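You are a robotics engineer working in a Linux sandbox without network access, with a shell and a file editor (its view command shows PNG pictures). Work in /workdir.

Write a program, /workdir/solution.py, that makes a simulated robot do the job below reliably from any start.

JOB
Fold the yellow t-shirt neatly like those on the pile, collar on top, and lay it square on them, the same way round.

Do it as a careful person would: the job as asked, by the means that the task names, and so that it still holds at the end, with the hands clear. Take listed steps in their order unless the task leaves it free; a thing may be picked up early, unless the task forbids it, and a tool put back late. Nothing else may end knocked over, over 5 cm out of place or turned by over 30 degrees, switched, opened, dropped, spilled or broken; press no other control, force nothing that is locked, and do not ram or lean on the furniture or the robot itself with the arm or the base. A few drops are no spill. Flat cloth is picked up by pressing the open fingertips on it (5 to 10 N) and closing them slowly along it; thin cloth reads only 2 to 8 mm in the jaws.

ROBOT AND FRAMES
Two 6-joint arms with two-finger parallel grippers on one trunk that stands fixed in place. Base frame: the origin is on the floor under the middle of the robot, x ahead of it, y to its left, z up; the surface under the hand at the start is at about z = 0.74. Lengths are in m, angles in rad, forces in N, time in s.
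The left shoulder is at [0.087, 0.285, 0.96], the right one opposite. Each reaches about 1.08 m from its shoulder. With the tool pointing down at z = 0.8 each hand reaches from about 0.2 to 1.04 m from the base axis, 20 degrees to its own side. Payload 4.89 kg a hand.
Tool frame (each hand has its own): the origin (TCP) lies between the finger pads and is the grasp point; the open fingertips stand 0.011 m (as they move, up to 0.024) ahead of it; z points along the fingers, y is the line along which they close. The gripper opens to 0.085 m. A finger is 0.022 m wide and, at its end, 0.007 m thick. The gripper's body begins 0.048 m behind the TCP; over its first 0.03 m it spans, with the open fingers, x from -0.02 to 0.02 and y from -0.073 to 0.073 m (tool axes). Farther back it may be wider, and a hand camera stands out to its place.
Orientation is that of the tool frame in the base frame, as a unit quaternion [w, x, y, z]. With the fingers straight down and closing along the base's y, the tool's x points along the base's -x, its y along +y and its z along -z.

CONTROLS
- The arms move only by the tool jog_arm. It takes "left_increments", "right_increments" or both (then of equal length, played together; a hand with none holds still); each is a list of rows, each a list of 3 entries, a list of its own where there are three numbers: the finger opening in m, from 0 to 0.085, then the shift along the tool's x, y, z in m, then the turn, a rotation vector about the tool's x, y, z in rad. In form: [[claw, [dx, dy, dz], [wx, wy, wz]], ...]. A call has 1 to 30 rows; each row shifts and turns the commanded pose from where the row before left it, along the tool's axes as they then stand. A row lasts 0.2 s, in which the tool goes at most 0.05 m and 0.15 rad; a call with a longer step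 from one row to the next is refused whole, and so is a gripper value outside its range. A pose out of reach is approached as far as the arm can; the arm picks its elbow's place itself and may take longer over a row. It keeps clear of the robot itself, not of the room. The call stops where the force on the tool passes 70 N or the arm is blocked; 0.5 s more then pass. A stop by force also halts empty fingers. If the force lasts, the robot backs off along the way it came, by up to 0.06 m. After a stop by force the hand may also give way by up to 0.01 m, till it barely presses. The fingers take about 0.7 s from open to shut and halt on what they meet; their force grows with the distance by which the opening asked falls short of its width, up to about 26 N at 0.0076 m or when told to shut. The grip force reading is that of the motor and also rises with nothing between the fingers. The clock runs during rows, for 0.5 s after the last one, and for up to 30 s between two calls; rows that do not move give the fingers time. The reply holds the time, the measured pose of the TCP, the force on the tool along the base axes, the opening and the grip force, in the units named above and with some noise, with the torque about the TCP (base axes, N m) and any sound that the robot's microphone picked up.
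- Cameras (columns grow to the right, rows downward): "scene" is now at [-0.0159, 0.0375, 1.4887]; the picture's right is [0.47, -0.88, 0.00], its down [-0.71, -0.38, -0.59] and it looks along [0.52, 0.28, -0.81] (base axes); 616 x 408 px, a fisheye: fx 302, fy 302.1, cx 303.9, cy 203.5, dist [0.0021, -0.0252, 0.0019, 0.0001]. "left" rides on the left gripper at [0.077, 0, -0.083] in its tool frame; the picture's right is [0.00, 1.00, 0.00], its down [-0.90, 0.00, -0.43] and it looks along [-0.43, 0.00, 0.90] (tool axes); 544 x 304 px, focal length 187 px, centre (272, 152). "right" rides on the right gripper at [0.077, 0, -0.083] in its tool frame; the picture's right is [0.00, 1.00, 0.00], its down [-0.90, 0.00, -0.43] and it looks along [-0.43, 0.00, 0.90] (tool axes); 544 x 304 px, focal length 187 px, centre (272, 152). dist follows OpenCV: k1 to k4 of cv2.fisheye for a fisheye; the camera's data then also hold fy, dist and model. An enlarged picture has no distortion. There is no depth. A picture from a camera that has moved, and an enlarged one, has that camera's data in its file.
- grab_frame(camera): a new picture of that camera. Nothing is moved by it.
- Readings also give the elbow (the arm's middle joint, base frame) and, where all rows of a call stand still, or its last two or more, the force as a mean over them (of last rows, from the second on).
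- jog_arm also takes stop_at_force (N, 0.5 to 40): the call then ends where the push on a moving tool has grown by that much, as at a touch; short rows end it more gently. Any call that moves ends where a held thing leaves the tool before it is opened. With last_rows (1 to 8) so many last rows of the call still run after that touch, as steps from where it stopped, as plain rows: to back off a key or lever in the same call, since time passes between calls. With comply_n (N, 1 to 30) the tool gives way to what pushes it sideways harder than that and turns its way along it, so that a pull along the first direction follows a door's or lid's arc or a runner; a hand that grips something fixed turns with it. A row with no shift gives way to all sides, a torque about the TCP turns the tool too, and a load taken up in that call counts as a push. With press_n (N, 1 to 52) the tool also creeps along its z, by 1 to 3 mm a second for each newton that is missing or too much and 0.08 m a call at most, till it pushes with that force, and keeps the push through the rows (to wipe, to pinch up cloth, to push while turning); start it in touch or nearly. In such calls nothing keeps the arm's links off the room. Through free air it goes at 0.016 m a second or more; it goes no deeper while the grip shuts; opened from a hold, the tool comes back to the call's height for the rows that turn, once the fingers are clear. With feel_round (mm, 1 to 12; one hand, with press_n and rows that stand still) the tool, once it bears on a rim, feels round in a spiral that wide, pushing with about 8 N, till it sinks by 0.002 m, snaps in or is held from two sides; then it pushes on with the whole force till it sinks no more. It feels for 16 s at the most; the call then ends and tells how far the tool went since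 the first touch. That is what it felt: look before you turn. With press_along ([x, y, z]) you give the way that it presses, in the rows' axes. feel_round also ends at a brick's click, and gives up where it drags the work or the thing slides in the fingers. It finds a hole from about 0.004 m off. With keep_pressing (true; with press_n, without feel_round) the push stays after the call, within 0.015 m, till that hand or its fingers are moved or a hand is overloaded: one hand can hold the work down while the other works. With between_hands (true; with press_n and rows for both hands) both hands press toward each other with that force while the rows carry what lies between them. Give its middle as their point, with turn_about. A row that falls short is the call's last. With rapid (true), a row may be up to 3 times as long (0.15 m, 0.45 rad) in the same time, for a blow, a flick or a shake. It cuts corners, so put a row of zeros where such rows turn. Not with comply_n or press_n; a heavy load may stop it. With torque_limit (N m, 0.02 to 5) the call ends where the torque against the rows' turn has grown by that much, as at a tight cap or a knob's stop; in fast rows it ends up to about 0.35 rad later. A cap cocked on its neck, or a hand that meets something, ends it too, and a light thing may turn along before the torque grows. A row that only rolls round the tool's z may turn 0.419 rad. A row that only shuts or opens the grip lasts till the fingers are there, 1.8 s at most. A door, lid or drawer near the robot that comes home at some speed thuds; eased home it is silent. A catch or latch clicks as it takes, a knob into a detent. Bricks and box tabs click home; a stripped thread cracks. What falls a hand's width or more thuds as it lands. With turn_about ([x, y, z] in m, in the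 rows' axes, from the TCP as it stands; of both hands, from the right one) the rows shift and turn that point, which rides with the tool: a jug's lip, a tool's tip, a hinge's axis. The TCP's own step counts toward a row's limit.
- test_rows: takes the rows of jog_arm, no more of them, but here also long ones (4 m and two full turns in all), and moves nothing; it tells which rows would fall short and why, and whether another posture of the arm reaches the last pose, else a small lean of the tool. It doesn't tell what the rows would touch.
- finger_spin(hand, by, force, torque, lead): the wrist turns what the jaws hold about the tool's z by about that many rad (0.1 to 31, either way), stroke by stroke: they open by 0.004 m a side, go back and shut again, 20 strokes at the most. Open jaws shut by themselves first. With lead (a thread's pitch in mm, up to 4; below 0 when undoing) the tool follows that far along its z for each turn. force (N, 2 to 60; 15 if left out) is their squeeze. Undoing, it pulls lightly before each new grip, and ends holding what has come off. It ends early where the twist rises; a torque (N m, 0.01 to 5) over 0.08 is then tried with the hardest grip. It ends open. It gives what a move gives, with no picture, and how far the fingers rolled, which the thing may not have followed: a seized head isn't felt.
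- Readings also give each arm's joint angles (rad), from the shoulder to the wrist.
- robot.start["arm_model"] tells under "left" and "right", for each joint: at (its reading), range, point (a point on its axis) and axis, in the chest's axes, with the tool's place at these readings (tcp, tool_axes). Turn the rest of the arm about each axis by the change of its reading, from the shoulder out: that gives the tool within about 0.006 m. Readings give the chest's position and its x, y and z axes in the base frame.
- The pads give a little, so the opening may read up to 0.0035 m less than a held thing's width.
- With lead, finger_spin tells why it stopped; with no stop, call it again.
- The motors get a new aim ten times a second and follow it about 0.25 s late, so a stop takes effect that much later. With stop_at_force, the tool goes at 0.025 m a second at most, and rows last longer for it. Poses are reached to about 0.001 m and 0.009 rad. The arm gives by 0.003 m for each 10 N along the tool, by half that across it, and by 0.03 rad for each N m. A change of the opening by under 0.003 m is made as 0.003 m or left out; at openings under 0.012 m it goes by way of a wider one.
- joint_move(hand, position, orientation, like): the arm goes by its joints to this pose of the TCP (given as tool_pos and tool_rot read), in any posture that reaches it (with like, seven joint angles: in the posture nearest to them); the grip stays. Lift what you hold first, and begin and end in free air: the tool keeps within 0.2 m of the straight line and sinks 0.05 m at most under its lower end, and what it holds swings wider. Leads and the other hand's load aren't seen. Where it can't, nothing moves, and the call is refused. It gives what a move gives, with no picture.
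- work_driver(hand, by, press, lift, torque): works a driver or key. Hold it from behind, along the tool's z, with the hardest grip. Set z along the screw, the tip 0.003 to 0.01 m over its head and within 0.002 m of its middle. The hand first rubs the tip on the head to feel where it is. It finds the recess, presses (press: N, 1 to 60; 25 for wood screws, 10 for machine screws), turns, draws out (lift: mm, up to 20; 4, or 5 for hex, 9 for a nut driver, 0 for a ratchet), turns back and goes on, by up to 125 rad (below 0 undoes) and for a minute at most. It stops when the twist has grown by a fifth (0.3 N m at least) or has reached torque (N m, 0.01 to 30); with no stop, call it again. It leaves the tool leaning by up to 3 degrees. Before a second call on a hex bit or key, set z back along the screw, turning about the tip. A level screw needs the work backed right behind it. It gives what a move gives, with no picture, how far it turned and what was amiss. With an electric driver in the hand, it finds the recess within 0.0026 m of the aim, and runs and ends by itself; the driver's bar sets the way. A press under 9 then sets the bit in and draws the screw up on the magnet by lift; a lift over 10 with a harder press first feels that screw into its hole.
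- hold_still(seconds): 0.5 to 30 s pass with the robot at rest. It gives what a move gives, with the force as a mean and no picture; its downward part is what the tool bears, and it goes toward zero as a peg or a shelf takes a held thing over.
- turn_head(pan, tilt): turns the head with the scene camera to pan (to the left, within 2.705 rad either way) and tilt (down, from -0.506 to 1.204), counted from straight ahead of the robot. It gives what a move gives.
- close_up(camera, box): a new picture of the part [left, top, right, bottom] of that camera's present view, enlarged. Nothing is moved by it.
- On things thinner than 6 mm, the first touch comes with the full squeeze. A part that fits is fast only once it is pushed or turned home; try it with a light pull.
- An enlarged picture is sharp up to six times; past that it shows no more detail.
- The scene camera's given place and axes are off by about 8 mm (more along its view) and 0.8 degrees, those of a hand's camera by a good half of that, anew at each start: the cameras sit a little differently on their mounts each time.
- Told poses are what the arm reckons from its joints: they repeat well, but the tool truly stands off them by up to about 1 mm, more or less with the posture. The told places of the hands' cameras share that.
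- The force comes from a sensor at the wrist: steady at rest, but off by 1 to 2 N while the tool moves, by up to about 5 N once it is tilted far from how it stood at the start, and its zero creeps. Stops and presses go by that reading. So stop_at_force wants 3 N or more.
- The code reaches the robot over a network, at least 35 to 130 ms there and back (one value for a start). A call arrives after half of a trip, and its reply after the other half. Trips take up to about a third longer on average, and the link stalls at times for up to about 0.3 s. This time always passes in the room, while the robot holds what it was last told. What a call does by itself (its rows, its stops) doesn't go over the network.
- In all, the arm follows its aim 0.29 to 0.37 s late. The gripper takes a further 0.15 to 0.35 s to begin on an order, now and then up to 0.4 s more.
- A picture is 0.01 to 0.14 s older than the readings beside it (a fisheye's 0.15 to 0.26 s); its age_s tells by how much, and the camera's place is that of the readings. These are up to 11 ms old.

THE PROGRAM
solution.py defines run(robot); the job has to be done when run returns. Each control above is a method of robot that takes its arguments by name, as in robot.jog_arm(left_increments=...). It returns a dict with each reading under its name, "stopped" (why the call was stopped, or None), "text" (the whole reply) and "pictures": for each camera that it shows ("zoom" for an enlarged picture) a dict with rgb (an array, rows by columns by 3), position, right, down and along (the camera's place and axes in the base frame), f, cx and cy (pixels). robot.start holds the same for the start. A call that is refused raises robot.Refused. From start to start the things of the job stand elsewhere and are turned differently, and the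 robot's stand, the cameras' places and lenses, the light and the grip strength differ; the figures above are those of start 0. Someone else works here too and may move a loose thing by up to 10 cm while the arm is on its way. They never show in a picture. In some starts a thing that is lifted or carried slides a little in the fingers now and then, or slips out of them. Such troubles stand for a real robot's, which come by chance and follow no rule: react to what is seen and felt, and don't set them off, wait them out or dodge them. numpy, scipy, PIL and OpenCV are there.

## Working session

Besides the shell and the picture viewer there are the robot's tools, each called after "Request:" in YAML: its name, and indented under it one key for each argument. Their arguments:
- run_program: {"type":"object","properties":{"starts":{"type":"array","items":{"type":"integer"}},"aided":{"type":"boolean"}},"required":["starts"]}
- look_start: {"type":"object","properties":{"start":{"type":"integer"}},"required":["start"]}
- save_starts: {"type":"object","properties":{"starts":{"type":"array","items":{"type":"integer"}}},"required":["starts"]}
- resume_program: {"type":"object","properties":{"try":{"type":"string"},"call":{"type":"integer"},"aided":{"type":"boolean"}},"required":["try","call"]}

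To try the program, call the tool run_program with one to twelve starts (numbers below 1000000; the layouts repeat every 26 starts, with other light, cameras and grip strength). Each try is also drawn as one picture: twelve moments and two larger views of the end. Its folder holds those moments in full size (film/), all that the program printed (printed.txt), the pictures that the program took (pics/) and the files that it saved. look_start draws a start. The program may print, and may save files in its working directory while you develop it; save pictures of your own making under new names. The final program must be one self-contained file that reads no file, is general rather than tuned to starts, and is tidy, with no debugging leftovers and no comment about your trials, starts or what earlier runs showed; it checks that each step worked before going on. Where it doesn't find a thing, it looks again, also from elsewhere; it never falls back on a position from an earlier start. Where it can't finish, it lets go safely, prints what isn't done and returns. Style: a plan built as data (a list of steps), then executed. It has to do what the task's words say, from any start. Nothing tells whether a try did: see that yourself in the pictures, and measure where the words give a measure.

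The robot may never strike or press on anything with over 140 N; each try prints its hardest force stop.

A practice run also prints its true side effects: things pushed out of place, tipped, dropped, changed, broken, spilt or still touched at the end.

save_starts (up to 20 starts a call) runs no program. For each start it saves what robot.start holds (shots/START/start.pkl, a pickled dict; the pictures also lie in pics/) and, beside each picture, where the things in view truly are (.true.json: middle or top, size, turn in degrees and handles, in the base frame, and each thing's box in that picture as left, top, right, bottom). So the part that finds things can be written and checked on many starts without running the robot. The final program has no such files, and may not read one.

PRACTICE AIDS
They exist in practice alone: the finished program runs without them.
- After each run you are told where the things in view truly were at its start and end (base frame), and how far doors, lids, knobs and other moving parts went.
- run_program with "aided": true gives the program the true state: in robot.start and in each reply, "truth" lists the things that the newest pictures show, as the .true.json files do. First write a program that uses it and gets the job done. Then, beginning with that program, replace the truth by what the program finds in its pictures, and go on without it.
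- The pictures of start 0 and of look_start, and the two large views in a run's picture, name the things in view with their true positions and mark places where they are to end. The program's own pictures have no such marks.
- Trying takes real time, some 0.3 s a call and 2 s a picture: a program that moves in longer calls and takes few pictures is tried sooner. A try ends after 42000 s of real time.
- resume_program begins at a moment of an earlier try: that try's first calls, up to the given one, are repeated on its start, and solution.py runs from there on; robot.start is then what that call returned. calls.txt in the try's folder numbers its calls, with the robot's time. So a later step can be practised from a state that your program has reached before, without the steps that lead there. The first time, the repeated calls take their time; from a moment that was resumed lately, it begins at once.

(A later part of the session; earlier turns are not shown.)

```bash
cd /workdir; cat src/a_motion.py src/b_vision.py
```

```text
import itertools
from collections import namedtuple

import cv2
import numpy as np
from scipy.ndimage import gaussian_filter, gaussian_filter1d, map_coordinates, maximum_filter, maximum_filter1d
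from scipy.spatial.transform import Rotation

TABLE_Z = 0.74
UP = np.array([0.0, 0.0, 1.0])
SIDE = {"left": 1, "right": -1}


class Trouble(Exception):
    """A step did not work."""


class Missed(Trouble):
    """The fingers got no hold, so the shirt has not been moved by them."""


def unit(v):
    return np.asarray(v, float) / max(np.linalg.norm(v), 1e-9)


def bearing(v):
    return np.arctan2(v[1], v[0])


def along(angle):
    return np.array([np.cos(angle), np.sin(angle)])


def left_of(v):
    return np.array([-v[1], v[0]])


def wrap(angle):
    return (angle + np.pi) % (2 * np.pi) - np.pi


class Frame:
    """A place on the table with a direction; u runs along it and v to its left."""

    def __init__(self, origin, direction):
        self.origin, self.u = np.asarray(origin, float), unit(direction)
        self.v = left_of(self.u)

    def place(self, u, v=0.0):
        return self.origin + np.multiply.outer(u, self.u) + np.multiply.outer(v, self.v)

    def measure(self, places):
        return (places - self.origin) @ self.u, (places - self.origin) @ self.v


# ---------------------------------------------------------------- the arms
# A pose is [x, y, z, yaw, lean x, lean y, opening]: the place of the fingertips, the turn
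# about the vertical, and the horizontal vector (rad) toward which the fingers lean.

FINGERTIP = 0.024
UPPER_ARM, FOREARM, WRIST_OFFSET, WRIST_LINK, HAND_LENGTH = 0.425, 0.392, 0.134, 0.1, 0.266
STRETCH, FOLD = 0.805, 0.17
ROLL_LIMIT = 2.95
FINGERS_DOWN = np.diag([-1.0, 1.0, -1.0])


def pose(xy, height, yaw, lean=(0, 0), opening=0.0):
    """Fingertips at xy and this high over the table."""
    return np.array([xy[0], xy[1], TABLE_Z + height, yaw, lean[0], lean[1], opening])


def jaw_yaw(closing):
    """The yaw at which the fingers close along this direction."""
    return bearing(closing) - np.pi / 2


def swing(lean):
    return Rotation.from_rotvec([lean[1], -lean[0], 0]).as_matrix()


def tool_axes(p):
    c, s = np.cos(p[3]), np.sin(p[3])
    return swing(p[4:6]) @ np.array([[c, -s, 0], [s, c, 0], [0, 0, 1]]) @ FINGERS_DOWN


def arm_base(hand):
    return np.array([0.06, 0.42 * SIDE[hand], 0.96])


class Posture:
    """How an arm stands, elbow up, when its hand is at a pose."""

    def __init__(self, hand, p):
        self.hand, self.p, self.axes = hand, p, tool_axes(p)
        fingers = self.axes[:, 2]
        self.wrist = p[:3] - HAND_LENGTH * fingers
        d = self.wrist - arm_base(hand)
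        out = np.sqrt(max(d[0] ** 2 + d[1] ** 2 - WRIST_OFFSET ** 2, 1e-6))
        self.heading = bearing(d) + SIDE[hand] * np.arctan2(WRIST_OFFSET, out)
        self.ahead = np.append(along(self.heading), 0)
        self.across = np.append(left_of(self.ahead), 0)
        self.link = unit(np.cross(fingers, self.across))
        self.span = np.array([out, d[2]]) - WRIST_LINK * np.array([self.link @ self.ahead, self.link[2]])
        self.stretch = np.hypot(*self.span)
        self.strain = max(0, self.stretch - STRETCH, FOLD - self.stretch)
        back = -self.axes[:, 0]
        roll = np.arctan2(np.cross(back, self.link) @ fingers, self.link @ back)
        self.roll = p[3] - self.heading + wrap(roll - p[3] + self.heading)

    def spheres(self):
        """The arm as rows of centre and radius; the last two rows are the fingers."""
        inward = -SIDE[self.hand] * self.across
        d = np.clip(self.stretch, 0.05, UPPER_ARM + FOREARM - 1e-4)
        rise = bearing(self.span) + np.arccos((UPPER_ARM ** 2 + d ** 2 - FOREARM ** 2) / (2 * UPPER_ARM * d))
        base = arm_base(self.hand)
        elbow = base + UPPER_ARM * (np.cos(rise) * self.ahead + np.sin(rise) * UP)
        knuckle = self.wrist - WRIST_LINK * self.link
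        x, y, z = self.axes.T
        tip, half = self.p[:3], 0.036 + 0.2 * self.p[6]
        links = [(base + 0.138 * inward, elbow + 0.138 * inward, 0.055, 8),
                 (elbow + 0.02 * inward, elbow + 0.15 * inward, 0.057, 4),
                 (elbow, knuckle - 0.127 * inward, 0.04, 10),
                 (knuckle - 0.147 * inward, knuckle, 0.042, 5),
                 (knuckle, self.wrist + 0.01 * self.link, 0.042, 4),
                 (self.wrist - 0.02 * z, tip - 0.125 * z, 0.042, 6),
                 (tip - 0.12 * z + 0.06 * x, tip - 0.115 * z + 0.085 * x, 0.03, 2),
                 (tip - 0.14 * z - 0.04 * x, tip - 0.12 * z - 0.04 * x, 0.02, 2),
                 (tip - 0.08 * z - half * y, tip - 0.08 * z + half * y, 0.02, 4),
                 (tip - 0.02 * z - self.p[6] / 2 * y, tip - 0.02 * z + self.p[6] / 2 * y, 0.013, 2)]
        return np.vstack([np.column_stack([np.linspace(a, b, n), np.full(n, r)]) for a, b, r, n in links])


def within_reach(hand, p):
    """The pose with the least added lean that lets the arm reach it, its fingertips not below the table."""
    outward = unit(p[:2] - arm_base(hand)[:2]) * (-1 if Posture(hand, p).stretch < FOLD else 1)
    best, least = p, np.inf
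    for extra in np.arange(0, 1.25, 0.04):
        q = p.copy()
        q[4:6] += extra * outward
        strain = Posture(hand, q).strain
        if strain < least:
            best, least = q, strain
        if strain == 0:
            break
    best[2] = max(best[2], TABLE_Z + abs(tool_axes(best)[2, :2]) @ [0.008, 0.014])
    return best


def first_shut(track):
    return next(index for index, p in enumerate(track) if p[6] == 0)


def reached(hand, track):
    """The track brought within reach, and turned so that both fingertips touch alike where the hand must lean to pinch."""
    grip, turn = track[first_shut(track)], 0.0
    lean = within_reach(hand, grip)[4:6]
    if np.linalg.norm(lean - grip[4:6]) > 0.05 and np.linalg.norm(grip[4:6]) < 0.5:
        askew, allowed = wrap(2 * (bearing(lean) - grip[3])) / 2, np.arcsin(min(0.1 / np.linalg.norm(lean), 1))
        turn = askew - np.clip(askew, -allowed, allowed)
    return np.array([within_reach(hand, p) for p in track]) + np.eye(7)[3] * turn


def gap_between(a, b):
    return (np.linalg.norm(a[:, None, :3] - b[None, :, :3], axis=2) - a[:, None, 3] - b[None, :, 3]).min()


def fill_in(start, tracks, step):
    """Poses at even, short steps through the tracks (hand: poses), the hands keeping time."""
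    rows = {hand: [start[hand]] for hand in tracks}
    for targets in zip(*tracks.values()):
        count = 1
        for hand, q in zip(tracks, targets):
            p = rows[hand][-1]
            turn = Rotation.from_matrix(tool_axes(p).T @ tool_axes(q)).magnitude()
            turn = max(turn, abs(q[3] - p[3]))
            count = max(count, (np.linalg.norm(q[:3] - p[:3]) + FINGERTIP * turn) / step, turn / 0.125)
        for hand, q in zip(tracks, targets):
            between = np.linspace(rows[hand][-1], q, int(np.ceil(count)) + 1)[1:]
            between[:, 6] = q[6]
            rows[hand].extend(between)
    return {hand: poses[1:] for hand, poses in rows.items()}


class Arms:
    """Moves the hands through poses, clear of each other and of the room."""

    def __init__(self, robot):
        self.robot = robot
        self.wall = None  # a frame that points into it
        self.at = {}
        self.take_readings(robot.start)
        for hand in SIDE:
            self.at[hand][6] = min(self.width[hand], 0.085) if self.width[hand] > 0.015 else 0.0

    def take_readings(self, reply):
        self.reply = reply
        self.width = {hand: reply[hand + "_grip_width"] for hand in SIDE}
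        for hand in SIDE:
            w, x, y, z = reply[hand + "_tool_rot"]
            axes = Rotation.from_quat([x, y, z, w]).as_matrix()
            lean = unit(axes[:2, 2]) * np.arccos(np.clip(-axes[2, 2], -1, 1))
            yaw = bearing(-(swing(lean).T @ axes)[:, 0])
            opening = self.at[hand][6] if hand in self.at else 0.0
            p = np.r_[reply[hand + "_tool_pos"] + FINGERTIP * axes[:, 2], yaw, lean, opening]
            p[3] -= 2 * np.pi * np.round(Posture(hand, p).roll / (2 * np.pi))
            self.at[hand] = p

    def move(self, tracks, step=0.045):
        """Play the tracks (hand: poses); raise Trouble where the robot stops short."""
        tracks = {hand: [within_reach(hand, p) for p in poses] for hand, poses in tracks.items()}
        rows = fill_in(self.at, tracks, step)
        steps = {hand: self.increments(self.at[hand], poses) for hand, poses in rows.items()}
        for first in range(0, len(next(iter(rows.values()))), 30):
            part = {hand: poses[first:first + 30] for hand, poses in rows.items()}
            reply = self.robot.jog_arm(**{hand + "_increments": steps[hand][first:first + 30] for hand in part})
            for hand, poses in part.items():
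                self.at[hand][6] = poses[-1][6]
            self.take_readings(reply)
            if reply["stopped"]:
                raise Trouble(f"the move was stopped: {reply['stopped']}")
            for hand, poses in part.items():
                idle = poses[-1][6] > 0 and poses[-1][2] > TABLE_Z + 0.1
                if np.linalg.norm(self.at[hand][:3] - poses[-1][:3]) > (0.06 if idle else 0.015):
                    raise Trouble(f"the {hand} hand fell short")
                if abs(reply[hand + "_wrist_force"][2]) > 3:
                    self.at[hand] = poses[-1].copy()  # in touch the arm gives, but its aim stays

    def feel_down(self, hand, p):
        """Lower a hand toward a pose till it touches something; tell where it then stands."""
        start = self.at[hand]
        rows = self.increments(start, fill_in(self.at, {hand: [p]}, 0.02)[hand])
        self.take_readings(self.robot.jog_arm(**{hand + "_increments": rows}, stop_at_force=5))
        return self.at[hand]

    @staticmethod
    def increments(start, poses):
        rows = []
        for p, q in zip([start] + poses, poses):
            a, b = tool_axes(p), tool_axes(q)
            shift = a.T @ (q[:3] - FINGERTIP * b[:, 2] - p[:3] + FINGERTIP * a[:, 2])
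            rows.append([float(q[6]), shift.tolist(), Rotation.from_matrix(a.T @ b).as_rotvec().tolist()])
        return rows

    def fault(self, poses):
        """How far (m, roughly) these poses of both hands are from being safe and reachable."""
        postures = [Posture(hand, p) for hand, p in poses.items()]
        bodies = [posture.spheres() for posture in postures]
        total = max(0, 0.03 - gap_between(*bodies))
        for posture, body in zip(postures, bodies):
            total += posture.strain + 0.1 * max(0, abs(posture.roll) - ROLL_LIMIT)
            total += self.intrusion(body)
        return total

    def intrusion(self, body, margin=0.0):
        """How far an arm's spheres sink into the table, or come nearer to the wall than the margin."""
        depth = max(0, TABLE_Z + 0.003 - (body[:-2, 2] - body[:-2, 3]).min())
        if self.wall is not None:
            depth += max(0, (self.wall.measure(body[12:, :2])[0] + body[12:, 3]).max() + margin)
        return depth

    def rest_pose(self, hand):
        return pose([0.36, 0.31 * SIDE[hand]], 0.26, 0.0, opening=self.at[hand][6])

    def assign(self, tracks, hands=None):
        """Choose for each track the hand and the way round that suit it best."""
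        choices = []
        for chosen in [hands] if hands else itertools.permutations(SIDE, len(tracks)):
            variants = []
            for hand, track in zip(chosen, tracks):
                poses = reached(hand, track)
                rolls = [Posture(hand, p).roll for p in poses]
                turns = (max(rolls) + min(rolls)) / 2 / np.pi
                variants.append([poses - np.eye(7)[3] * np.pi * k for k in (np.floor(turns), np.floor(turns) + 1)])
            for option in itertools.product(*variants):
                option = dict(zip(chosen, option))
                resting = {hand: self.rest_pose(hand) for hand in SIDE}
                fault = max(self.fault({**resting, **dict(zip(option, poses))}) for poses in zip(*option.values()))
                effort = sum(np.linalg.norm(poses[:, 4:6], axis=1).mean()
                             + 0.1 * abs(Posture(hand, poses[0]).roll)
                             + np.linalg.norm(poses[:, :2] - arm_base(hand)[:2], axis=1).mean()
                             for hand, poses in option.items())
                choices.append((100 * fault + effort, fault, option))
        _, fault, option = min(choices, key=lambda choice: choice[0])
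        return option, fault

    def travel(self, goals, staying=()):
        """Go through free air to the goals; a hand without one goes to rest, unless it is staying."""
        rest = {hand: self.rest_pose(hand) for hand in SIDE if hand not in staying}
        goals = {hand: within_reach(hand, p) for hand, p in {**rest, **goals}.items()}
        singly = [[{hand: goals[hand]} for hand in order] for order in itertools.permutations(goals)]
        routes = [[goals]] + singly
        routes += [[{hand: rest[hand]}] + route for hand in rest for route in routes]
        routes += [[{hand: rest[hand]} for hand in order] + route
                   for order in itertools.permutations(rest) for route in [[goals]] + singly]
        best, least = None, np.inf
        for route in routes:
            now, fault = dict(self.at), 0
            for leg in route:
                rows = fill_in(now, {hand: [p] for hand, p in leg.items()}, 0.045)
                for poses in zip(*rows.values()):
                    now.update(zip(rows, poses))
                    fault = max(fault, self.fault(now))
            if fault < least - 0.002:
                best, least = route, fault
            if least < 0.004:
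                break
        if least > 0.025:
            raise Trouble("no clear way for the arms")
        for leg in best:
            leg = {hand: [p] for hand, p in leg.items() if np.abs(p - self.at[hand]).max() > 0.012}
            if leg:
                self.move(leg)


# ---------------------------------------------------------------- pictures

SPACING = 0.002


def project(picture, points):
    """Column and row at which a picture shows these points."""
    x, y, z = np.moveaxis((points - picture["position"]) @ camera_axes(picture).T, -1, 0)
    if picture.get("model") == "fisheye":
        radius = np.hypot(x, y) + 1e-9
        angle = np.minimum(np.arctan2(radius, z), 1.5)
        scale = angle * np.polyval([*picture["dist"][::-1], 1], angle ** 2) / radius
    else:
        scale = 1 / np.maximum(z, 1e-3)
    return picture["cx"] + picture["f"] * scale * x, picture["cy"] + picture.get("fy", picture["f"]) * scale * y


def camera_axes(picture):
    return np.array([picture[axis] for axis in ("right", "down", "along")])


def mount_error(picture, tcp, axes, opening):
    """How far a hand's camera is from its told place, along its own axes, by where it sees the dark finger pads."""
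    shade = np.log(cv2.GaussianBlur(picture["rgb"].astype(np.float32).sum(2), (0, 0), 0.6) + 30)
    rim = np.vstack([[[0.008 * s, 0.011, 0, 1], [-0.011, 0.011 * s - 0.004, -1, 0]]
                     for s in np.linspace(-1, 1, 7)])  # x and z on a pad's rim, and the way out of it

    def shade_at(margin, shifts):
        pads = [np.insert(rim[:, :2] + margin * rim[:, 2:], 1, side * opening / 2, axis=1) for side in (1, -1)]
        points = tcp + np.vstack(pads) @ axes.T - (shifts @ camera_axes(picture))[:, None]
        return map_coordinates(shade, project(picture, points)[::-1], order=1)

    best = np.zeros(3)
    for step, count, margin, least in ((0.002, 12, 0.003, 0.55), (0.0004, 10, 0.001, 0.3)):
        shifts = best + step * np.array(list(itertools.product(range(-count, count + 1), repeat=3)))
        contrast = np.tanh(shade_at(margin, shifts) - shade_at(-margin, shifts)).mean(1)
        if contrast.max() < least:
            return None
        best = shifts[np.argmax(contrast)]
    return best


def grown(mask, cells):
    """The mask grown by so many cells, or shrunk by a negative number."""
    if cells < 0:
        return ~grown(~mask, -cells)
    return cv2.distanceTransform((~mask).astype(np.uint8), cv2.DIST_L2, cv2.DIST_MASK_PRECISE) <= cells


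def border(mask):
    """The outer border of the mask's largest patch, anticlockwise, as columns and rows."""
    contours, _ = cv2.findContours(mask.astype(np.uint8), cv2.RETR_EXTERNAL, cv2.CHAIN_APPROX_NONE)
    if not contours:
        return np.zeros((0, 2), np.int32)
    return max(contours, key=cv2.contourArea)[::-1, 0]


def largest_patch(mask, convex=False):
    """The mask's largest patch with its holes filled."""
    patch, cells = np.zeros(mask.shape, np.uint8), border(mask)
    if len(cells):
        cv2.fillPoly(patch, [cv2.convexHull(cells.copy()) if convex else cells.copy()], 1)
    return patch > 0


class Map:
    """Pictures redrawn as one view from straight above; columns run along x and rows along y."""

    def __init__(self, pictures, centre, half, height=0.004, cell=0.0015):
        self.pictures, self.height, self.cell = pictures, height, cell
        self.corner = np.asarray(centre, float) - half
        ticks = np.arange(0, 2 * half, cell)
        self.xy = self.corner + np.dstack(np.meshgrid(ticks, ticks))
        points = np.dstack([self.xy, np.full(self.xy.shape[:2], TABLE_Z + height)])
        total, weights = np.zeros(points.shape, np.float32), np.zeros(points.shape[:2], np.float32)
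        for picture in pictures:
            column, row = (a.astype(np.float32) for a in project(picture, points))
            rows, columns = picture["rgb"].shape[:2]
            margin = np.minimum(np.minimum(column, columns - 1 - column), np.minimum(row, rows - 1 - row))
            weight = (np.maximum(margin, 0) / 100) ** 4
            total += weight[..., None] * cv2.remap(picture["rgb"], column, row, cv2.INTER_CUBIC)
            weights += weight
        self.seen = weights > 0
        self.rgb = total / np.maximum(weights, 1e-20)[..., None]
        red, green, blue = np.moveaxis(cv2.GaussianBlur(self.rgb, (0, 0), 0.7), 2, 0)
        self.yellow = (green - blue > 0.28 * green + 2) & (green > 0.62 * red)
        self.red = (red > 1.5 * green + 5) & (red > 1.4 * blue)
        self.blue = (blue > 1.06 * red) & (blue > 50)
        self.pale = ~self.yellow & (blue < 1.04 * red) & (blue > 0.8 * red) & (red > 90)

    def at(self, layer, xy):
        """What a layer holds at these places; beyond the map, what it holds at its rim."""
        cells = np.round((np.asarray(xy) - self.corner) / self.cell).astype(int).clip(0, len(layer) - 1)
        return layer[cells[..., 1], cells[..., 0]]

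    def grown(self, mask, distance):
        return grown(mask, distance / self.cell)

    def area(self, mask):
        return mask.sum() * self.cell ** 2

    def seams(self, cloth):
        """Thin dark lines on the cloth, from 0 (none) to 1 (plain)."""
        shade = np.log(np.maximum(self.rgb[..., 0] + self.rgb[..., 1], 0) + 5)
        xx, yy, xy = (gaussian_filter(shade, 0.0016 / self.cell, order) for order in ((0, 2), (2, 0), (1, 1)))
        valley = (xx + yy) / 2 + np.hypot((xx - yy) / 2, xy)
        inner = self.grown(cloth, -0.004)
        grain = np.median(abs(xx - yy)[inner]) if inner.any() else 1.0
        return maximum_filter(np.clip((valley / grain - 2.5) / 2.5, 0, 1) * inner, 3)

    def outline(self, mask):
        """The border of a patch as evenly spaced places, anticlockwise."""
        places = gaussian_filter1d(self.corner + self.cell * border(mask), 1.0, axis=0, mode="wrap")
        places = np.vstack([places, places[:1]])
        run = np.r_[0, np.cumsum(np.linalg.norm(np.diff(places, axis=0), axis=1))]
        return np.column_stack([np.interp(np.arange(0, run[-1], SPACING), run, c) for c in places.T])


class Room:
    """The table top, the heap and the pile, from a wide view."""

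    def __init__(self, pictures):
        self.map = view = Map(pictures, [0.8, 0.0], 1.2, height=0.0, cell=0.005)
        blue = view.grown(view.grown(view.blue & (view.xy[..., 0] > 0.15), -0.02), 0.02)
        labels = cv2.connectedComponents(blue.astype(np.uint8))[1]
        ahead = blue & (np.linalg.norm(view.xy - [0.7, 0], axis=2) < 0.5)
        top = largest_patch(blue & (labels == np.argmax(np.bincount(labels[ahead], minlength=1))))
        self.table = largest_patch(view.grown(view.grown(top, 0.25), -0.25)) & largest_patch(top, convex=True)
        inside = view.grown(self.table, -0.015)
        shirt, pile = (largest_patch(view.grown(view.grown(mask & inside, -0.01), 0.01))
                       for mask in (view.yellow, view.red))
        self.shirt, self.pile = (self.place_of(mask, least) for mask, least in ((shirt, 0.006), (pile, 0.02)))
        self.inset = np.subtract(*(cv2.distanceTransform(mask.astype(np.uint8), cv2.DIST_L2, 5)
                                   for mask in (self.table, ~self.table))) * view.cell

    def place_of(self, mask, least_area, height=0.04):
        if self.map.area(mask) < least_area:
            return None
        eye = np.array(self.map.pictures[0]["position"])
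        return eye[:2] + (self.map.xy[mask].mean(0) - eye[:2]) * (1 - height / (eye[2] - TABLE_Z))

    def margin(self, places):
        """How far each place lies inside the table's edge."""
        return self.map.at(self.inset, places)

    def work_place(self, direction):
        """The middle of the nearest place with room for the spread shirt, its collar toward this direction."""
        shape = [(u, side * v) for u, v in ((-0.215, 0.16), (0.09, 0.2), (0.22, 0.12)) for side in (1, -1)]
        middles = np.dstack(np.meshgrid(np.arange(0.58, 0.9, 0.01), np.arange(-0.3, 0.3, 0.01))).reshape(-1, 2)
        rim = middles[:, None] + Frame([0, 0], direction).place(*np.transpose(shape))
        room = np.minimum(self.margin(rim), np.linalg.norm(rim - self.pile, axis=-1) - 0.19).min(1)
        return middles[np.argmin(20 * np.maximum(0.035 - room, 0) + middles[:, 0] + 0.3 * abs(middles[:, 1]))]
```

```bash
cd /workdir; cat src/c_shirt.py src/d_tracks.py
```

```text
# ---------------------------------------------------------------- the shirt and the pile

LENGTH, HALF_WIDTH = 0.43, 0.157
# A place to pinch at the outline, the way out of the cloth there, and how far it is below the shirt's end.
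Grip = namedtuple("Grip", "place outward drop")


def neckline(view, seams, frame, half_width, depths):
    """How plainly the two arcs of a front neckline show below the frame's origin, from 0 to 1."""
    sweep = np.linspace(-0.9, 0.9, 41)
    best = 0.0
    for depth, skew, power in itertools.product(depths, np.linspace(-0.012, 0.012, 7), (2, 2.6)):
        sag = 1 - abs(sweep) ** power
        arcs = [frame.place(-(depth + rib) * sag, (half_width + 0.8 * rib) * sweep + skew * sag) for rib in (0, 0.015)]
        best = max(best, view.at(seams, np.vstack(arcs)).mean())
    return best


def straight_line(x, y):
    """Slope and offset of the line that most of these points follow."""
    first, second = np.triu_indices(len(x), max(len(x) // 4, 1))
    slope = np.median((y[second] - y[first]) / (x[second] - x[first]))
    return slope, np.median(y - slope * x)


class Collar:
    """A hollow of the outline between two corners, and the log odds that it is the collar."""

    def __init__(self, shirt, right, left):
        view, outline, count = shirt.view, shirt.outline, len(shirt.outline)
        self.ends = {1: left, -1: right}
        chord = outline[left] - outline[right]
        width = np.linalg.norm(chord)
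        self.frame = Frame((outline[left] + outline[right]) / 2, -left_of(chord))
        hollow = (right + np.arange((left - right) % count + 1)) % count
        middle = hollow[len(hollow) // 6:-(len(hollow) // 6)]
        rib = max(view.at(shirt.seams, outline[middle] - depth * shirt.normals[middle]).mean()
                  for depth in np.arange(0.011, 0.0175, 0.001))
        u, v = self.frame.measure(outline[hollow])
        arc = 1 - (2 * v / width) ** 2
        depth = -(u @ arc) / (arc @ arc)
        roughness = np.sqrt(np.mean((u + depth * arc) ** 2))
        shoulders = -self.frame.measure(outline[[(left + 15) % count, right - 15]])[0]
        u, v = self.frame.measure(view.xy)
        printed = (shirt.disc & (abs(u + 0.135) < 0.05) & (abs(v) < 0.05)).any()
        self.face_up = printed or neckline(view, shirt.seams, self.frame, width / 2, np.arange(0.04, 0.075, 0.003)) > 0.46
        self.odds = (6.7 * rib + 1.5 * printed + 180 * min(depth, 0.014) - 1060 * roughness
                     - 80 * abs(width - 0.102) - 34 * abs(shoulders - 0.022).sum() - 3.4)


class Shirt:
    """The shirt as one view from above shows it."""

    def __init__(self, view, mask):
        self.view, self.mask, self.area = view, mask, view.area(mask)
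        self.cells = view.xy[mask]
        self.middle = self.cells.mean(0)
        self.seams = view.seams(mask & view.yellow)
        self.disc = view.grown(view.pale & largest_patch(mask, convex=True), -0.007)  # of the print on its chest
        self.outline = view.outline(mask)
        tangents = np.roll(self.outline, -5, 0) - np.roll(self.outline, 5, 0)
        self.normals = -left_of(tangents.T).T / np.maximum(np.linalg.norm(tangents, axis=1), 1e-9)[:, None]

    def flaps(self):
        """What sticks out of the shirt, as tip and outward direction, the largest first."""
        view = self.view
        bulk = view.grown(view.grown(self.mask, -0.04), 0.04)
        if not bulk.any():
            bulk = view.grown(self.mask, -0.015)
        reach = cv2.distanceTransform((~bulk).astype(np.uint8), cv2.DIST_L2, 5) * view.cell
        count, labels = cv2.connectedComponents((self.mask & (reach > 0.003)).astype(np.uint8))
        found = []
        for label in range(1, count):
            flap = labels == label
            tip = view.xy[flap & (reach > reach[flap].max() - 0.003)].mean(0)
            near = self.cells[np.linalg.norm(self.cells - tip, axis=1) < 0.05]
            found.append((reach[flap].sum(), tip, unit(tip - near.mean(0))))
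        return [(tip, outward) for _, tip, outward in sorted(found, key=lambda flap: -flap[0])]

    def hollows(self):
        """Pairs of outline indices: two corners, a collar's width apart, with a hollow between them."""
        outline, count = self.outline, len(self.outline)
        before, after = outline - np.roll(outline, 4, 0), np.roll(outline, -4, 0) - outline
        bend = wrap(bearing(after.T) - bearing(before.T))
        corners = np.flatnonzero((bend > 0.25) & (bend == maximum_filter1d(bend, 7, mode="wrap")))
        for first, second in itertools.permutations(corners, 2):
            steps, chord = (second - first) % count, outline[second] - outline[first]
            width = np.linalg.norm(chord)
            if 0.07 < width < 0.125 and steps * SPACING < 1.5 * width:
                depth = (outline[(first + np.arange(steps)) % count] - outline[first]) @ left_of(chord / width)
                if depth.min() > -0.004 and 0.004 < depth.max() < 0.04:
                    yield first, second

    def collar(self, expected=None):
        """The collar, if it lies free at the outline; the nearer to where it is expected, the poorer a likeness will do."""
        def odds(collar):
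            if expected is None:
                return collar.odds
            return collar.odds + np.interp(np.linalg.norm(collar.frame.origin - expected), [0.04, 0.06, 0.15], [3, 0, -3])

        best = max((Collar(self, *ends) for ends in self.hollows()), key=odds, default=None)
        return best if best and odds(best) > -1 else None

    def edge_pinch(self, index, inset):
        """The place a little inside the outline at this index, and the outward direction there."""
        index %= len(self.outline)
        return self.outline[index] - inset * self.normals[index], self.normals[index]

    def extent(self, frame, side, stations, band=0.005):
        """How far the cloth reaches to one side of the frame's axis at each station along it."""
        u, v = frame.measure(self.cells)
        return np.array([np.max(side * v[abs(u - station) < band], initial=-1.0) for station in stations])

    def side_edge(self, frame, side, stations):
        """The straight line that one side mostly follows, as slope and offset in the frame."""
        return straight_line(stations, side * self.extent(frame, side, stations))


class Spread:
    """How nearly the shirt lies like a flat one; top is the middle of its top edge and points away from the hem."""

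    def __init__(self, shirt, top):
        self.shirt = shirt
        u, v = top.measure(shirt.outline)
        corners = [shirt.outline[np.argmax(side * v - u)] for side in (1, -1)]
        hem, across = np.mean(corners, 0), corners[0] - corners[1]
        self.frame = frame = Frame(hem, top.origin - hem)
        self.length = np.linalg.norm(top.origin - hem)
        self.hem_width = np.linalg.norm(across)
        self.skew = abs(unit(across) @ frame.u)
        self.tilt = abs(top.v @ frame.u)
        self.body = {side: shirt.extent(frame, side, np.arange(0.03, 0.24, 0.01)).min() for side in (1, -1)}
        self.sleeve = {side: shirt.extent(frame, side, np.arange(0.26, 0.42, 0.01)).max() for side in (1, -1)}
        ends = Frame(hem, frame.v)
        self.shoulder = {side: self.length - shirt.extent(ends, -1, [0.105 * side])[0] for side in (1, -1)}
        u, v = frame.measure(shirt.view.xy)
        panel = (abs(v) < 0.085) & (u > 0.04) & (u < self.length - 0.05)
        self.creases = np.mean(shirt.seams[panel] > 0.9) if panel.any() else 1.0
        self.drawn_out = self.length > 0.37 and self.hem_width > 0.06 and self.skew < 0.45 and shirt.area > 0.07

    def flaw(self):
        """The worst departure from lying flat; up to 1 is good enough to fold."""
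        return max(abs(self.length - LENGTH) / 0.027,
                   (2 * HALF_WIDTH - self.hem_width) / 0.035, self.skew / 0.1, self.tilt / 0.15,
                   (HALF_WIDTH - min(self.body.values())) / 0.025, max(self.shoulder.values()) / 0.045,
                   self.creases / 0.04)

    def top_grips(self):
        """Grips on the top edge: on a sleeve where that lies out, else on the shoulder."""
        u, v = self.frame.measure(self.shirt.outline)
        grips = {}
        for side in (1, -1):
            lateral, drop = (0.18, 0.065) if self.sleeve[side] > HALF_WIDTH + 0.03 else (0.135, 0.05)
            index = np.argmin(abs(side * v - lateral) + 3 * np.maximum(self.length - u - drop, 0))
            grips[side] = Grip(*self.shirt.edge_pinch(index, 0.012), np.clip(self.length - u[index], 0, drop))
        return grips


class Pack:
    """The folded shirt as a rectangle; its frame lies in its middle and points to the end that its print is farther from."""

    def __init__(self, shirt):
        hull = cv2.convexHull(shirt.outline.astype(np.float32))[:, 0]
        if not shirt.disc.any():
            raise Trouble("the front of the shirt is not on top")
        centre, _, angle = cv2.minAreaRect(hull)
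        disc = shirt.view.xy[shirt.disc].mean(0)
        frame = Frame(centre, max(along(np.radians(angle + np.arange(0, 360, 90))).T, key=lambda way: way @ (centre - disc)))
        for _ in range(2):
            fold = frame.measure(hull)[0].min()
            hem = np.median(shirt.extent(Frame(frame.origin, frame.v), -1, np.linspace(-0.07, 0.07, 15)))
            stations = np.linspace(fold + 0.03, hem - 0.02, 15)
            (slope, left), (other_slope, right) = (shirt.side_edge(frame, side, stations) for side in (1, -1))
            frame = Frame(frame.place((fold + hem) / 2, (left + right) / 2), frame.u + (slope + other_slope) / 2 * frame.v)
        self.frame, self.length, self.width = frame, hem - fold, left - right
        u, v = frame.measure(hull)
        self.sticking_out = max(abs(v).max() - self.width / 2, u.max() - self.length / 2)
        self.fill = cv2.contourArea(hull) / (np.ptp(u) * np.ptp(v))

    def flaw(self, pile):
        """The worst departure from a shirt of the pile, which looks a little smaller for its round edges; up to 1 is neat."""
        return max(abs(self.length - pile.length - 0.006) / 0.02, abs(self.width - pile.width - 0.006) / 0.02,
                   self.sticking_out / 0.015, (1 - self.fill) / 0.18)

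    def misfit(self, pile):
        """How far its edges are, at the worst, from those of the pile."""
        signs = np.array([[1, 1, -1, -1], [1, -1, -1, 1]])
        corners = self.frame.place(*signs * [[self.length / 2], [self.width / 2]])
        return abs(pile.frame.measure(corners) - signs * [[pile.length / 2 + 0.003], [pile.width / 2 + 0.003]]).max()


class Pile:
    """The folded shirt on top of the pile; its frame points from its middle to its collar."""

    def __init__(self, pictures, near, top=None):
        self.top = top or self.height_by_parallax(pictures, near)
        view = Map(pictures[-1:], near, 0.3, self.top - 0.008)
        mask = self.patch(view, near)
        if view.area(mask) < 0.025 or (mask & view.grown(~view.seen, 0.005)).any():
            raise Trouble("the pile is not in full view")
        centre, sides, angle = cv2.minAreaRect(view.outline(mask).astype(np.float32))
        self.width, self.length = sorted(sides)
        axis = along(np.radians(angle + 90 * (sides[1] > sides[0])))
        seams = view.seams(mask)
        self.scores = [max(neckline(view, seams, Frame(centre + (self.length / 2 - setback) * way, way), half_width,
                                    np.arange(0.03, 0.07, 0.003))
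                           for setback in (0, 0.008) for half_width in (0.04, 0.045, 0.05)) for way in (axis, -axis)]
        self.frame = Frame(centre, axis if self.scores[0] > self.scores[1] else -axis)
        self.pictures = pictures

    @staticmethod
    def patch(view, near):
        red = view.red & view.grown(view.grown(view.blue, 0.16), -0.16) & (np.linalg.norm(view.xy - near, axis=2) < 0.27)
        return largest_patch(view.grown(view.grown(red, -0.006), 0.006))

    def height_by_parallax(self, pictures, near):
        """The height at which the pictures agree best about where the pile is."""
        heights, misfits = np.arange(0.01, 0.12, 0.004), []
        for height in heights:
            first, second = (self.patch(Map([picture], near, 0.3, height, 0.003), near) for picture in pictures)
            misfits.append((first ^ second).sum() / max((first | second).sum(), 1))
        return heights[np.argmin(misfits)] + 0.008


# ---------------------------------------------------------------- ways of handling cloth
# A track is one hand's list of poses: it hovers, takes hold, carries, lets go and rises.

BITE, SCOOP_LEAN = 0.028, 0.9
TOW = 0.18  # a folded shirt drawn by a corner turns about a point this far behind the grip
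SLEW, LAG = 0.085, 0.007  # it trails this much nearer to lengthwise than its diagonal, and this much farther behind
REACH = 1.098


def view_pose(hand, spot, height=0.0, distance=0.35):
    """The most upright pose from which the hand's camera has this spot in the middle of its free view."""
    outward = unit(spot - arm_base(hand)[:2])
    poses = [pose(spot - distance * np.sin(lean) * outward, height + distance * np.cos(lean), 0, lean * outward, 0.085)
             for lean in np.arange(0, 1.2, 0.05)]
    return min(poses, key=lambda p: Posture(hand, p).strain)


def pinch(place, yaw, opening, lean=(0, 0), hover=0.13):
    """Press the open fingertips on the cloth and close them along it."""
    return [pose(place, height, yaw, lean, opening) for height in (hover, 0.02, 0)] + [pose(place, 0, yaw, lean)]


def release(place, height, yaw, onward, lean=(0, 0), opening=0.025):
    """Set the cloth down, open, and wipe its pinched edge flat on the way out."""
    return [pose(place, height, yaw, lean), pose(place, height, yaw, lean, opening),
            pose(place + onward, height + 0.015, yaw, lean, opening), pose(place + onward, 0.13, yaw, lean, opening)]


def drag_out(tip, outward, line, turn, height):
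    """Let the shirt hang free from one tip, turned by so much, then draw it out along the line."""
    grip, yaw = tip - 0.01 * outward, jaw_yaw(left_of(outward))
    turned = yaw + turn
    return [pinch(grip, yaw, 0.04, hover=0.15)
            + [pose(grip - 0.03 * outward, 0.24, yaw), pose((grip + line.origin) / 2, 0.44, yaw + turn / 2)]
            + [pose(line.origin, height, turned)] * 8
            + [pose(line.origin, 0.42, turned), pose(line.place(0.15), 0.26, turned), pose(line.place(0.41), 0.04, turned)]
            + release(line.place(0.44), 0.012, turned, 0.02 * line.u, opening=0.04)]


def lay_out(grips, outward, flip, target, spread):
    """Let the shirt hang from two grips at one end and draw it out along the target; a flip of -1 turns it over."""
    held = Frame((grips[1].place + grips[-1].place) / 2, outward)
    turn = wrap(bearing(target.u) - bearing(flip * held.u))
    tracks = []
    for side, grip in grips.items():
        toe = wrap(bearing(grip.outward) - bearing(held.u))
        yaw, (ahead, aside) = jaw_yaw(held.u), held.measure(grip.place)
        length, end_yaw = LENGTH - grip.drop - 0.012, yaw + turn + flip * 0.6 * toe
        track = pinch(grip.place, yaw + toe, 0.03, -spread * side * held.v)
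        for part, height in ((0, 0.1), (0.35, 0.27), (0.7, 0.39), (1, 0.47)):
            between = Frame((1 - part) * held.origin + part * target.origin, along(bearing(held.u) + part * turn))
            track.append(pose(between.place((1 - part) * ahead, aside), height - part * grip.drop,
                              (1 - part) * (yaw + toe) + part * end_yaw, -spread * side * between.v))
        lean = -spread * flip * side * target.v
        track += [pose(target.place(u, flip * aside), height, end_yaw, lean)
                  for u, height in ((0, length + 0.01), (0.12, length - 0.1), (length - 0.05, 0.05))]
        tracks.append(track + release(target.place(length, flip * aside), 0.012, end_yaw, 0.025 * target.u, lean))
    return tracks


def fold_over(edge, inward, depth, hover):
    """Carry an edge in an arch over a fold line that lies so deep inside it."""
    grip, yaw, reach = edge + 0.012 * inward, jaw_yaw(inward), depth - 0.012
    arch = [pose(grip + reach * (1 - np.cos(angle)) * inward, 0.003 + 0.0045 * angle + 0.7 * reach * np.sin(angle), yaw)
            for angle in np.pi * np.array([0.2, 0.4, 0.6, 0.8])]
    return pinch(grip, yaw, 0.03, hover=hover) + arch + release(grip + 2 * reach * inward, 0.017, yaw, 0.025 * inward)


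def fold_top_down(strip, length, tops, spread):
    """Both hands carry the top edge of the strip (lateral place: how far up it is there) down to its hem."""
    tracks, yaw = [], jaw_yaw(strip.u)
    for v, top in tops.items():
        start, end, lean = top - 0.016, length - top + 0.034, -spread * np.sign(v) * strip.v
        arch = [(start - 0.02, 0.04), (start - 0.1, 0.09), (end + 0.1, 0.09), (end + 0.03, 0.05)]
        tracks.append(pinch(strip.place(start, v), yaw, 0.04, lean)
                      + [pose(strip.place(u, v), height, yaw, lean) for u, height in arch]
                      + release(strip.place(end, v), 0.028, yaw, -0.03 * strip.u, lean))
    return tracks


def edge_grip(pack, middle, angle):
    """The grip on the pack's edge at this angle from its collar, and the way to draw it, were its middle at this frame."""
    way = along(angle)
    radius = np.min(np.array([pack.length, pack.width]) / 2 / abs(way))
    return Frame(middle.place(*(radius - BITE) * way), along(bearing(middle.u) + angle + np.sign(angle) * SLEW))


def tow_path(start, goal, first, second, straight):
    """Places and headings of a grip that tows the pack from the start to the goal, on a curve and then straight."""
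    begin, end = start.place(-TOW), goal.place(LAG - TOW - straight)
    controls = np.array([begin, begin + first * start.u, end - second * goal.u, end])
    t = np.linspace(0, 1, 200)[:, None] ** 2
    curve = np.hstack([(1 - t) ** 3, 3 * t * (1 - t) ** 2, 3 * t * t * (1 - t), t ** 3]) @ controls
    pivots = np.vstack([curve, goal.place(LAG - TOW - np.linspace(straight, 0, 20)[1:])])
    headings = np.unwrap(bearing(np.gradient(pivots, axis=0).T))
    places = pivots + TOW * along(headings).T
    run = np.r_[0, np.cumsum(np.linalg.norm(np.diff(places, axis=0), axis=1))]
    stops = np.linspace(0, run[-1], int(run[-1] / 0.03) + 2)
    return np.column_stack([np.interp(stops, run, c) for c in places.T]), np.interp(stops, run, headings)


def best_tow_path(hand, pack, pile, side, room):
    """The gentlest path, for a grip near one end of the pack's fold, that stays on the table and in reach."""
    base = arm_base(hand)[:2]

    def overreach(path):
        return max(0, np.linalg.norm(path[0] - base, axis=1).max() - REACH)

    def cost(path):
        places, headings = path
        middles = places - 0.115 * along(headings).T
        near = np.linalg.norm(middles - pile.frame.origin, axis=1) < 0.27
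        return (np.sum(np.diff(headings) ** 2 * (1 + 10 * near[1:])) + 0.01 * len(places)
                + 100 * overreach(path) + 30 * max(0, 0.13 - room.margin(middles).min()))

    handles, paths = (0.01, 0.03, 0.06, 0.1, 0.15, 0.2, 0.3, 0.4), []
    diagonal = bearing([-pack.length, side * pack.width])
    for short, slant in itertools.product(np.arange(0, 0.025, 0.004), (0, 0.07, -0.07, 0.14, -0.14, 0.21, -0.21)):
        aim = Frame(pile.frame.origin + short * unit(base - pile.frame.origin), pile.frame.u)
        start, goal = (edge_grip(pack, middle, diagonal + slant) for middle in (pack.frame, aim))
        paths.append(min((tow_path(start, goal, *shape) for shape in itertools.product(handles, handles, (0.01, 0.06, 0.12))),
                         key=cost))
        if overreach(paths[-1]) < 0.002:
            break
    places, headings = min(paths, key=overreach)
    radii = np.linalg.norm(places - base, axis=1, keepdims=True)
    return base + (places - base) * np.minimum(REACH / radii, 1), headings


def towing_pose(arms, hand, place, height, heading):
    """The pose, with level fingertips, that comes nearest to pointing back at the towed pack."""
    choices = sorted(itertools.product(np.arange(-2.1, 2.11, 0.1), np.arange(-0.3, 1.21, 0.05)),
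                     key=lambda choice: 1.5 * abs(choice[0]) + abs(choice[1] - SCOOP_LEAN))
    best, least = None, np.inf
    for swerve, tilt in choices:
        p = pose(place, height, heading + swerve - np.pi / 2, -tilt * along(heading + swerve))
        posture = Posture(hand, p)
        fault = max(0, posture.strain - 0.003)
        if fault < least - 0.001:
            fault += arms.intrusion(posture.spheres(), 0.02)
            if fault < least - 0.001:
                best, least = p, fault
        if least <= 0.001:
            break
    return best


def tow_onto_pile(arms, hand, places, headings, pile):
    """Slide one finger under the pack's corner, close on all layers, and draw it along the path up onto the pile."""
    start, opening = Frame(places[0], along(headings[0])), 0.045
    low = (opening / 2 + 0.007) * np.sin(SCOOP_LEAN)
    track = [pose(start.place(u), height, headings[0] - np.pi / 2, -SCOOP_LEAN * start.u, jaws) for u, height, jaws in
             ((0.05, 0.12, opening), (0.05, low, opening), (0.025, low, opening), (0, low, opening), (0, low, 0))]
    to_go = np.linalg.norm(places - places[-1], axis=1)
    heights = np.interp(to_go, [0, 0.06, 0.34, 0.42], [pile.top + 0.02, pile.top + 0.042, pile.top + 0.042, 0.03])
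    track += [towing_pose(arms, hand, *point) for point in zip(places[1:], heights[1:], headings[1:])]
    last = track[-1]
    back = 0.045 * along(last[3] + np.pi / 2)
    return [track + [last + [*shift, rise, 0, 0, 0, 0.03] for shift, rise in (([0, 0], 0.004), (back, 0.006), (back, 0.1))]]
```

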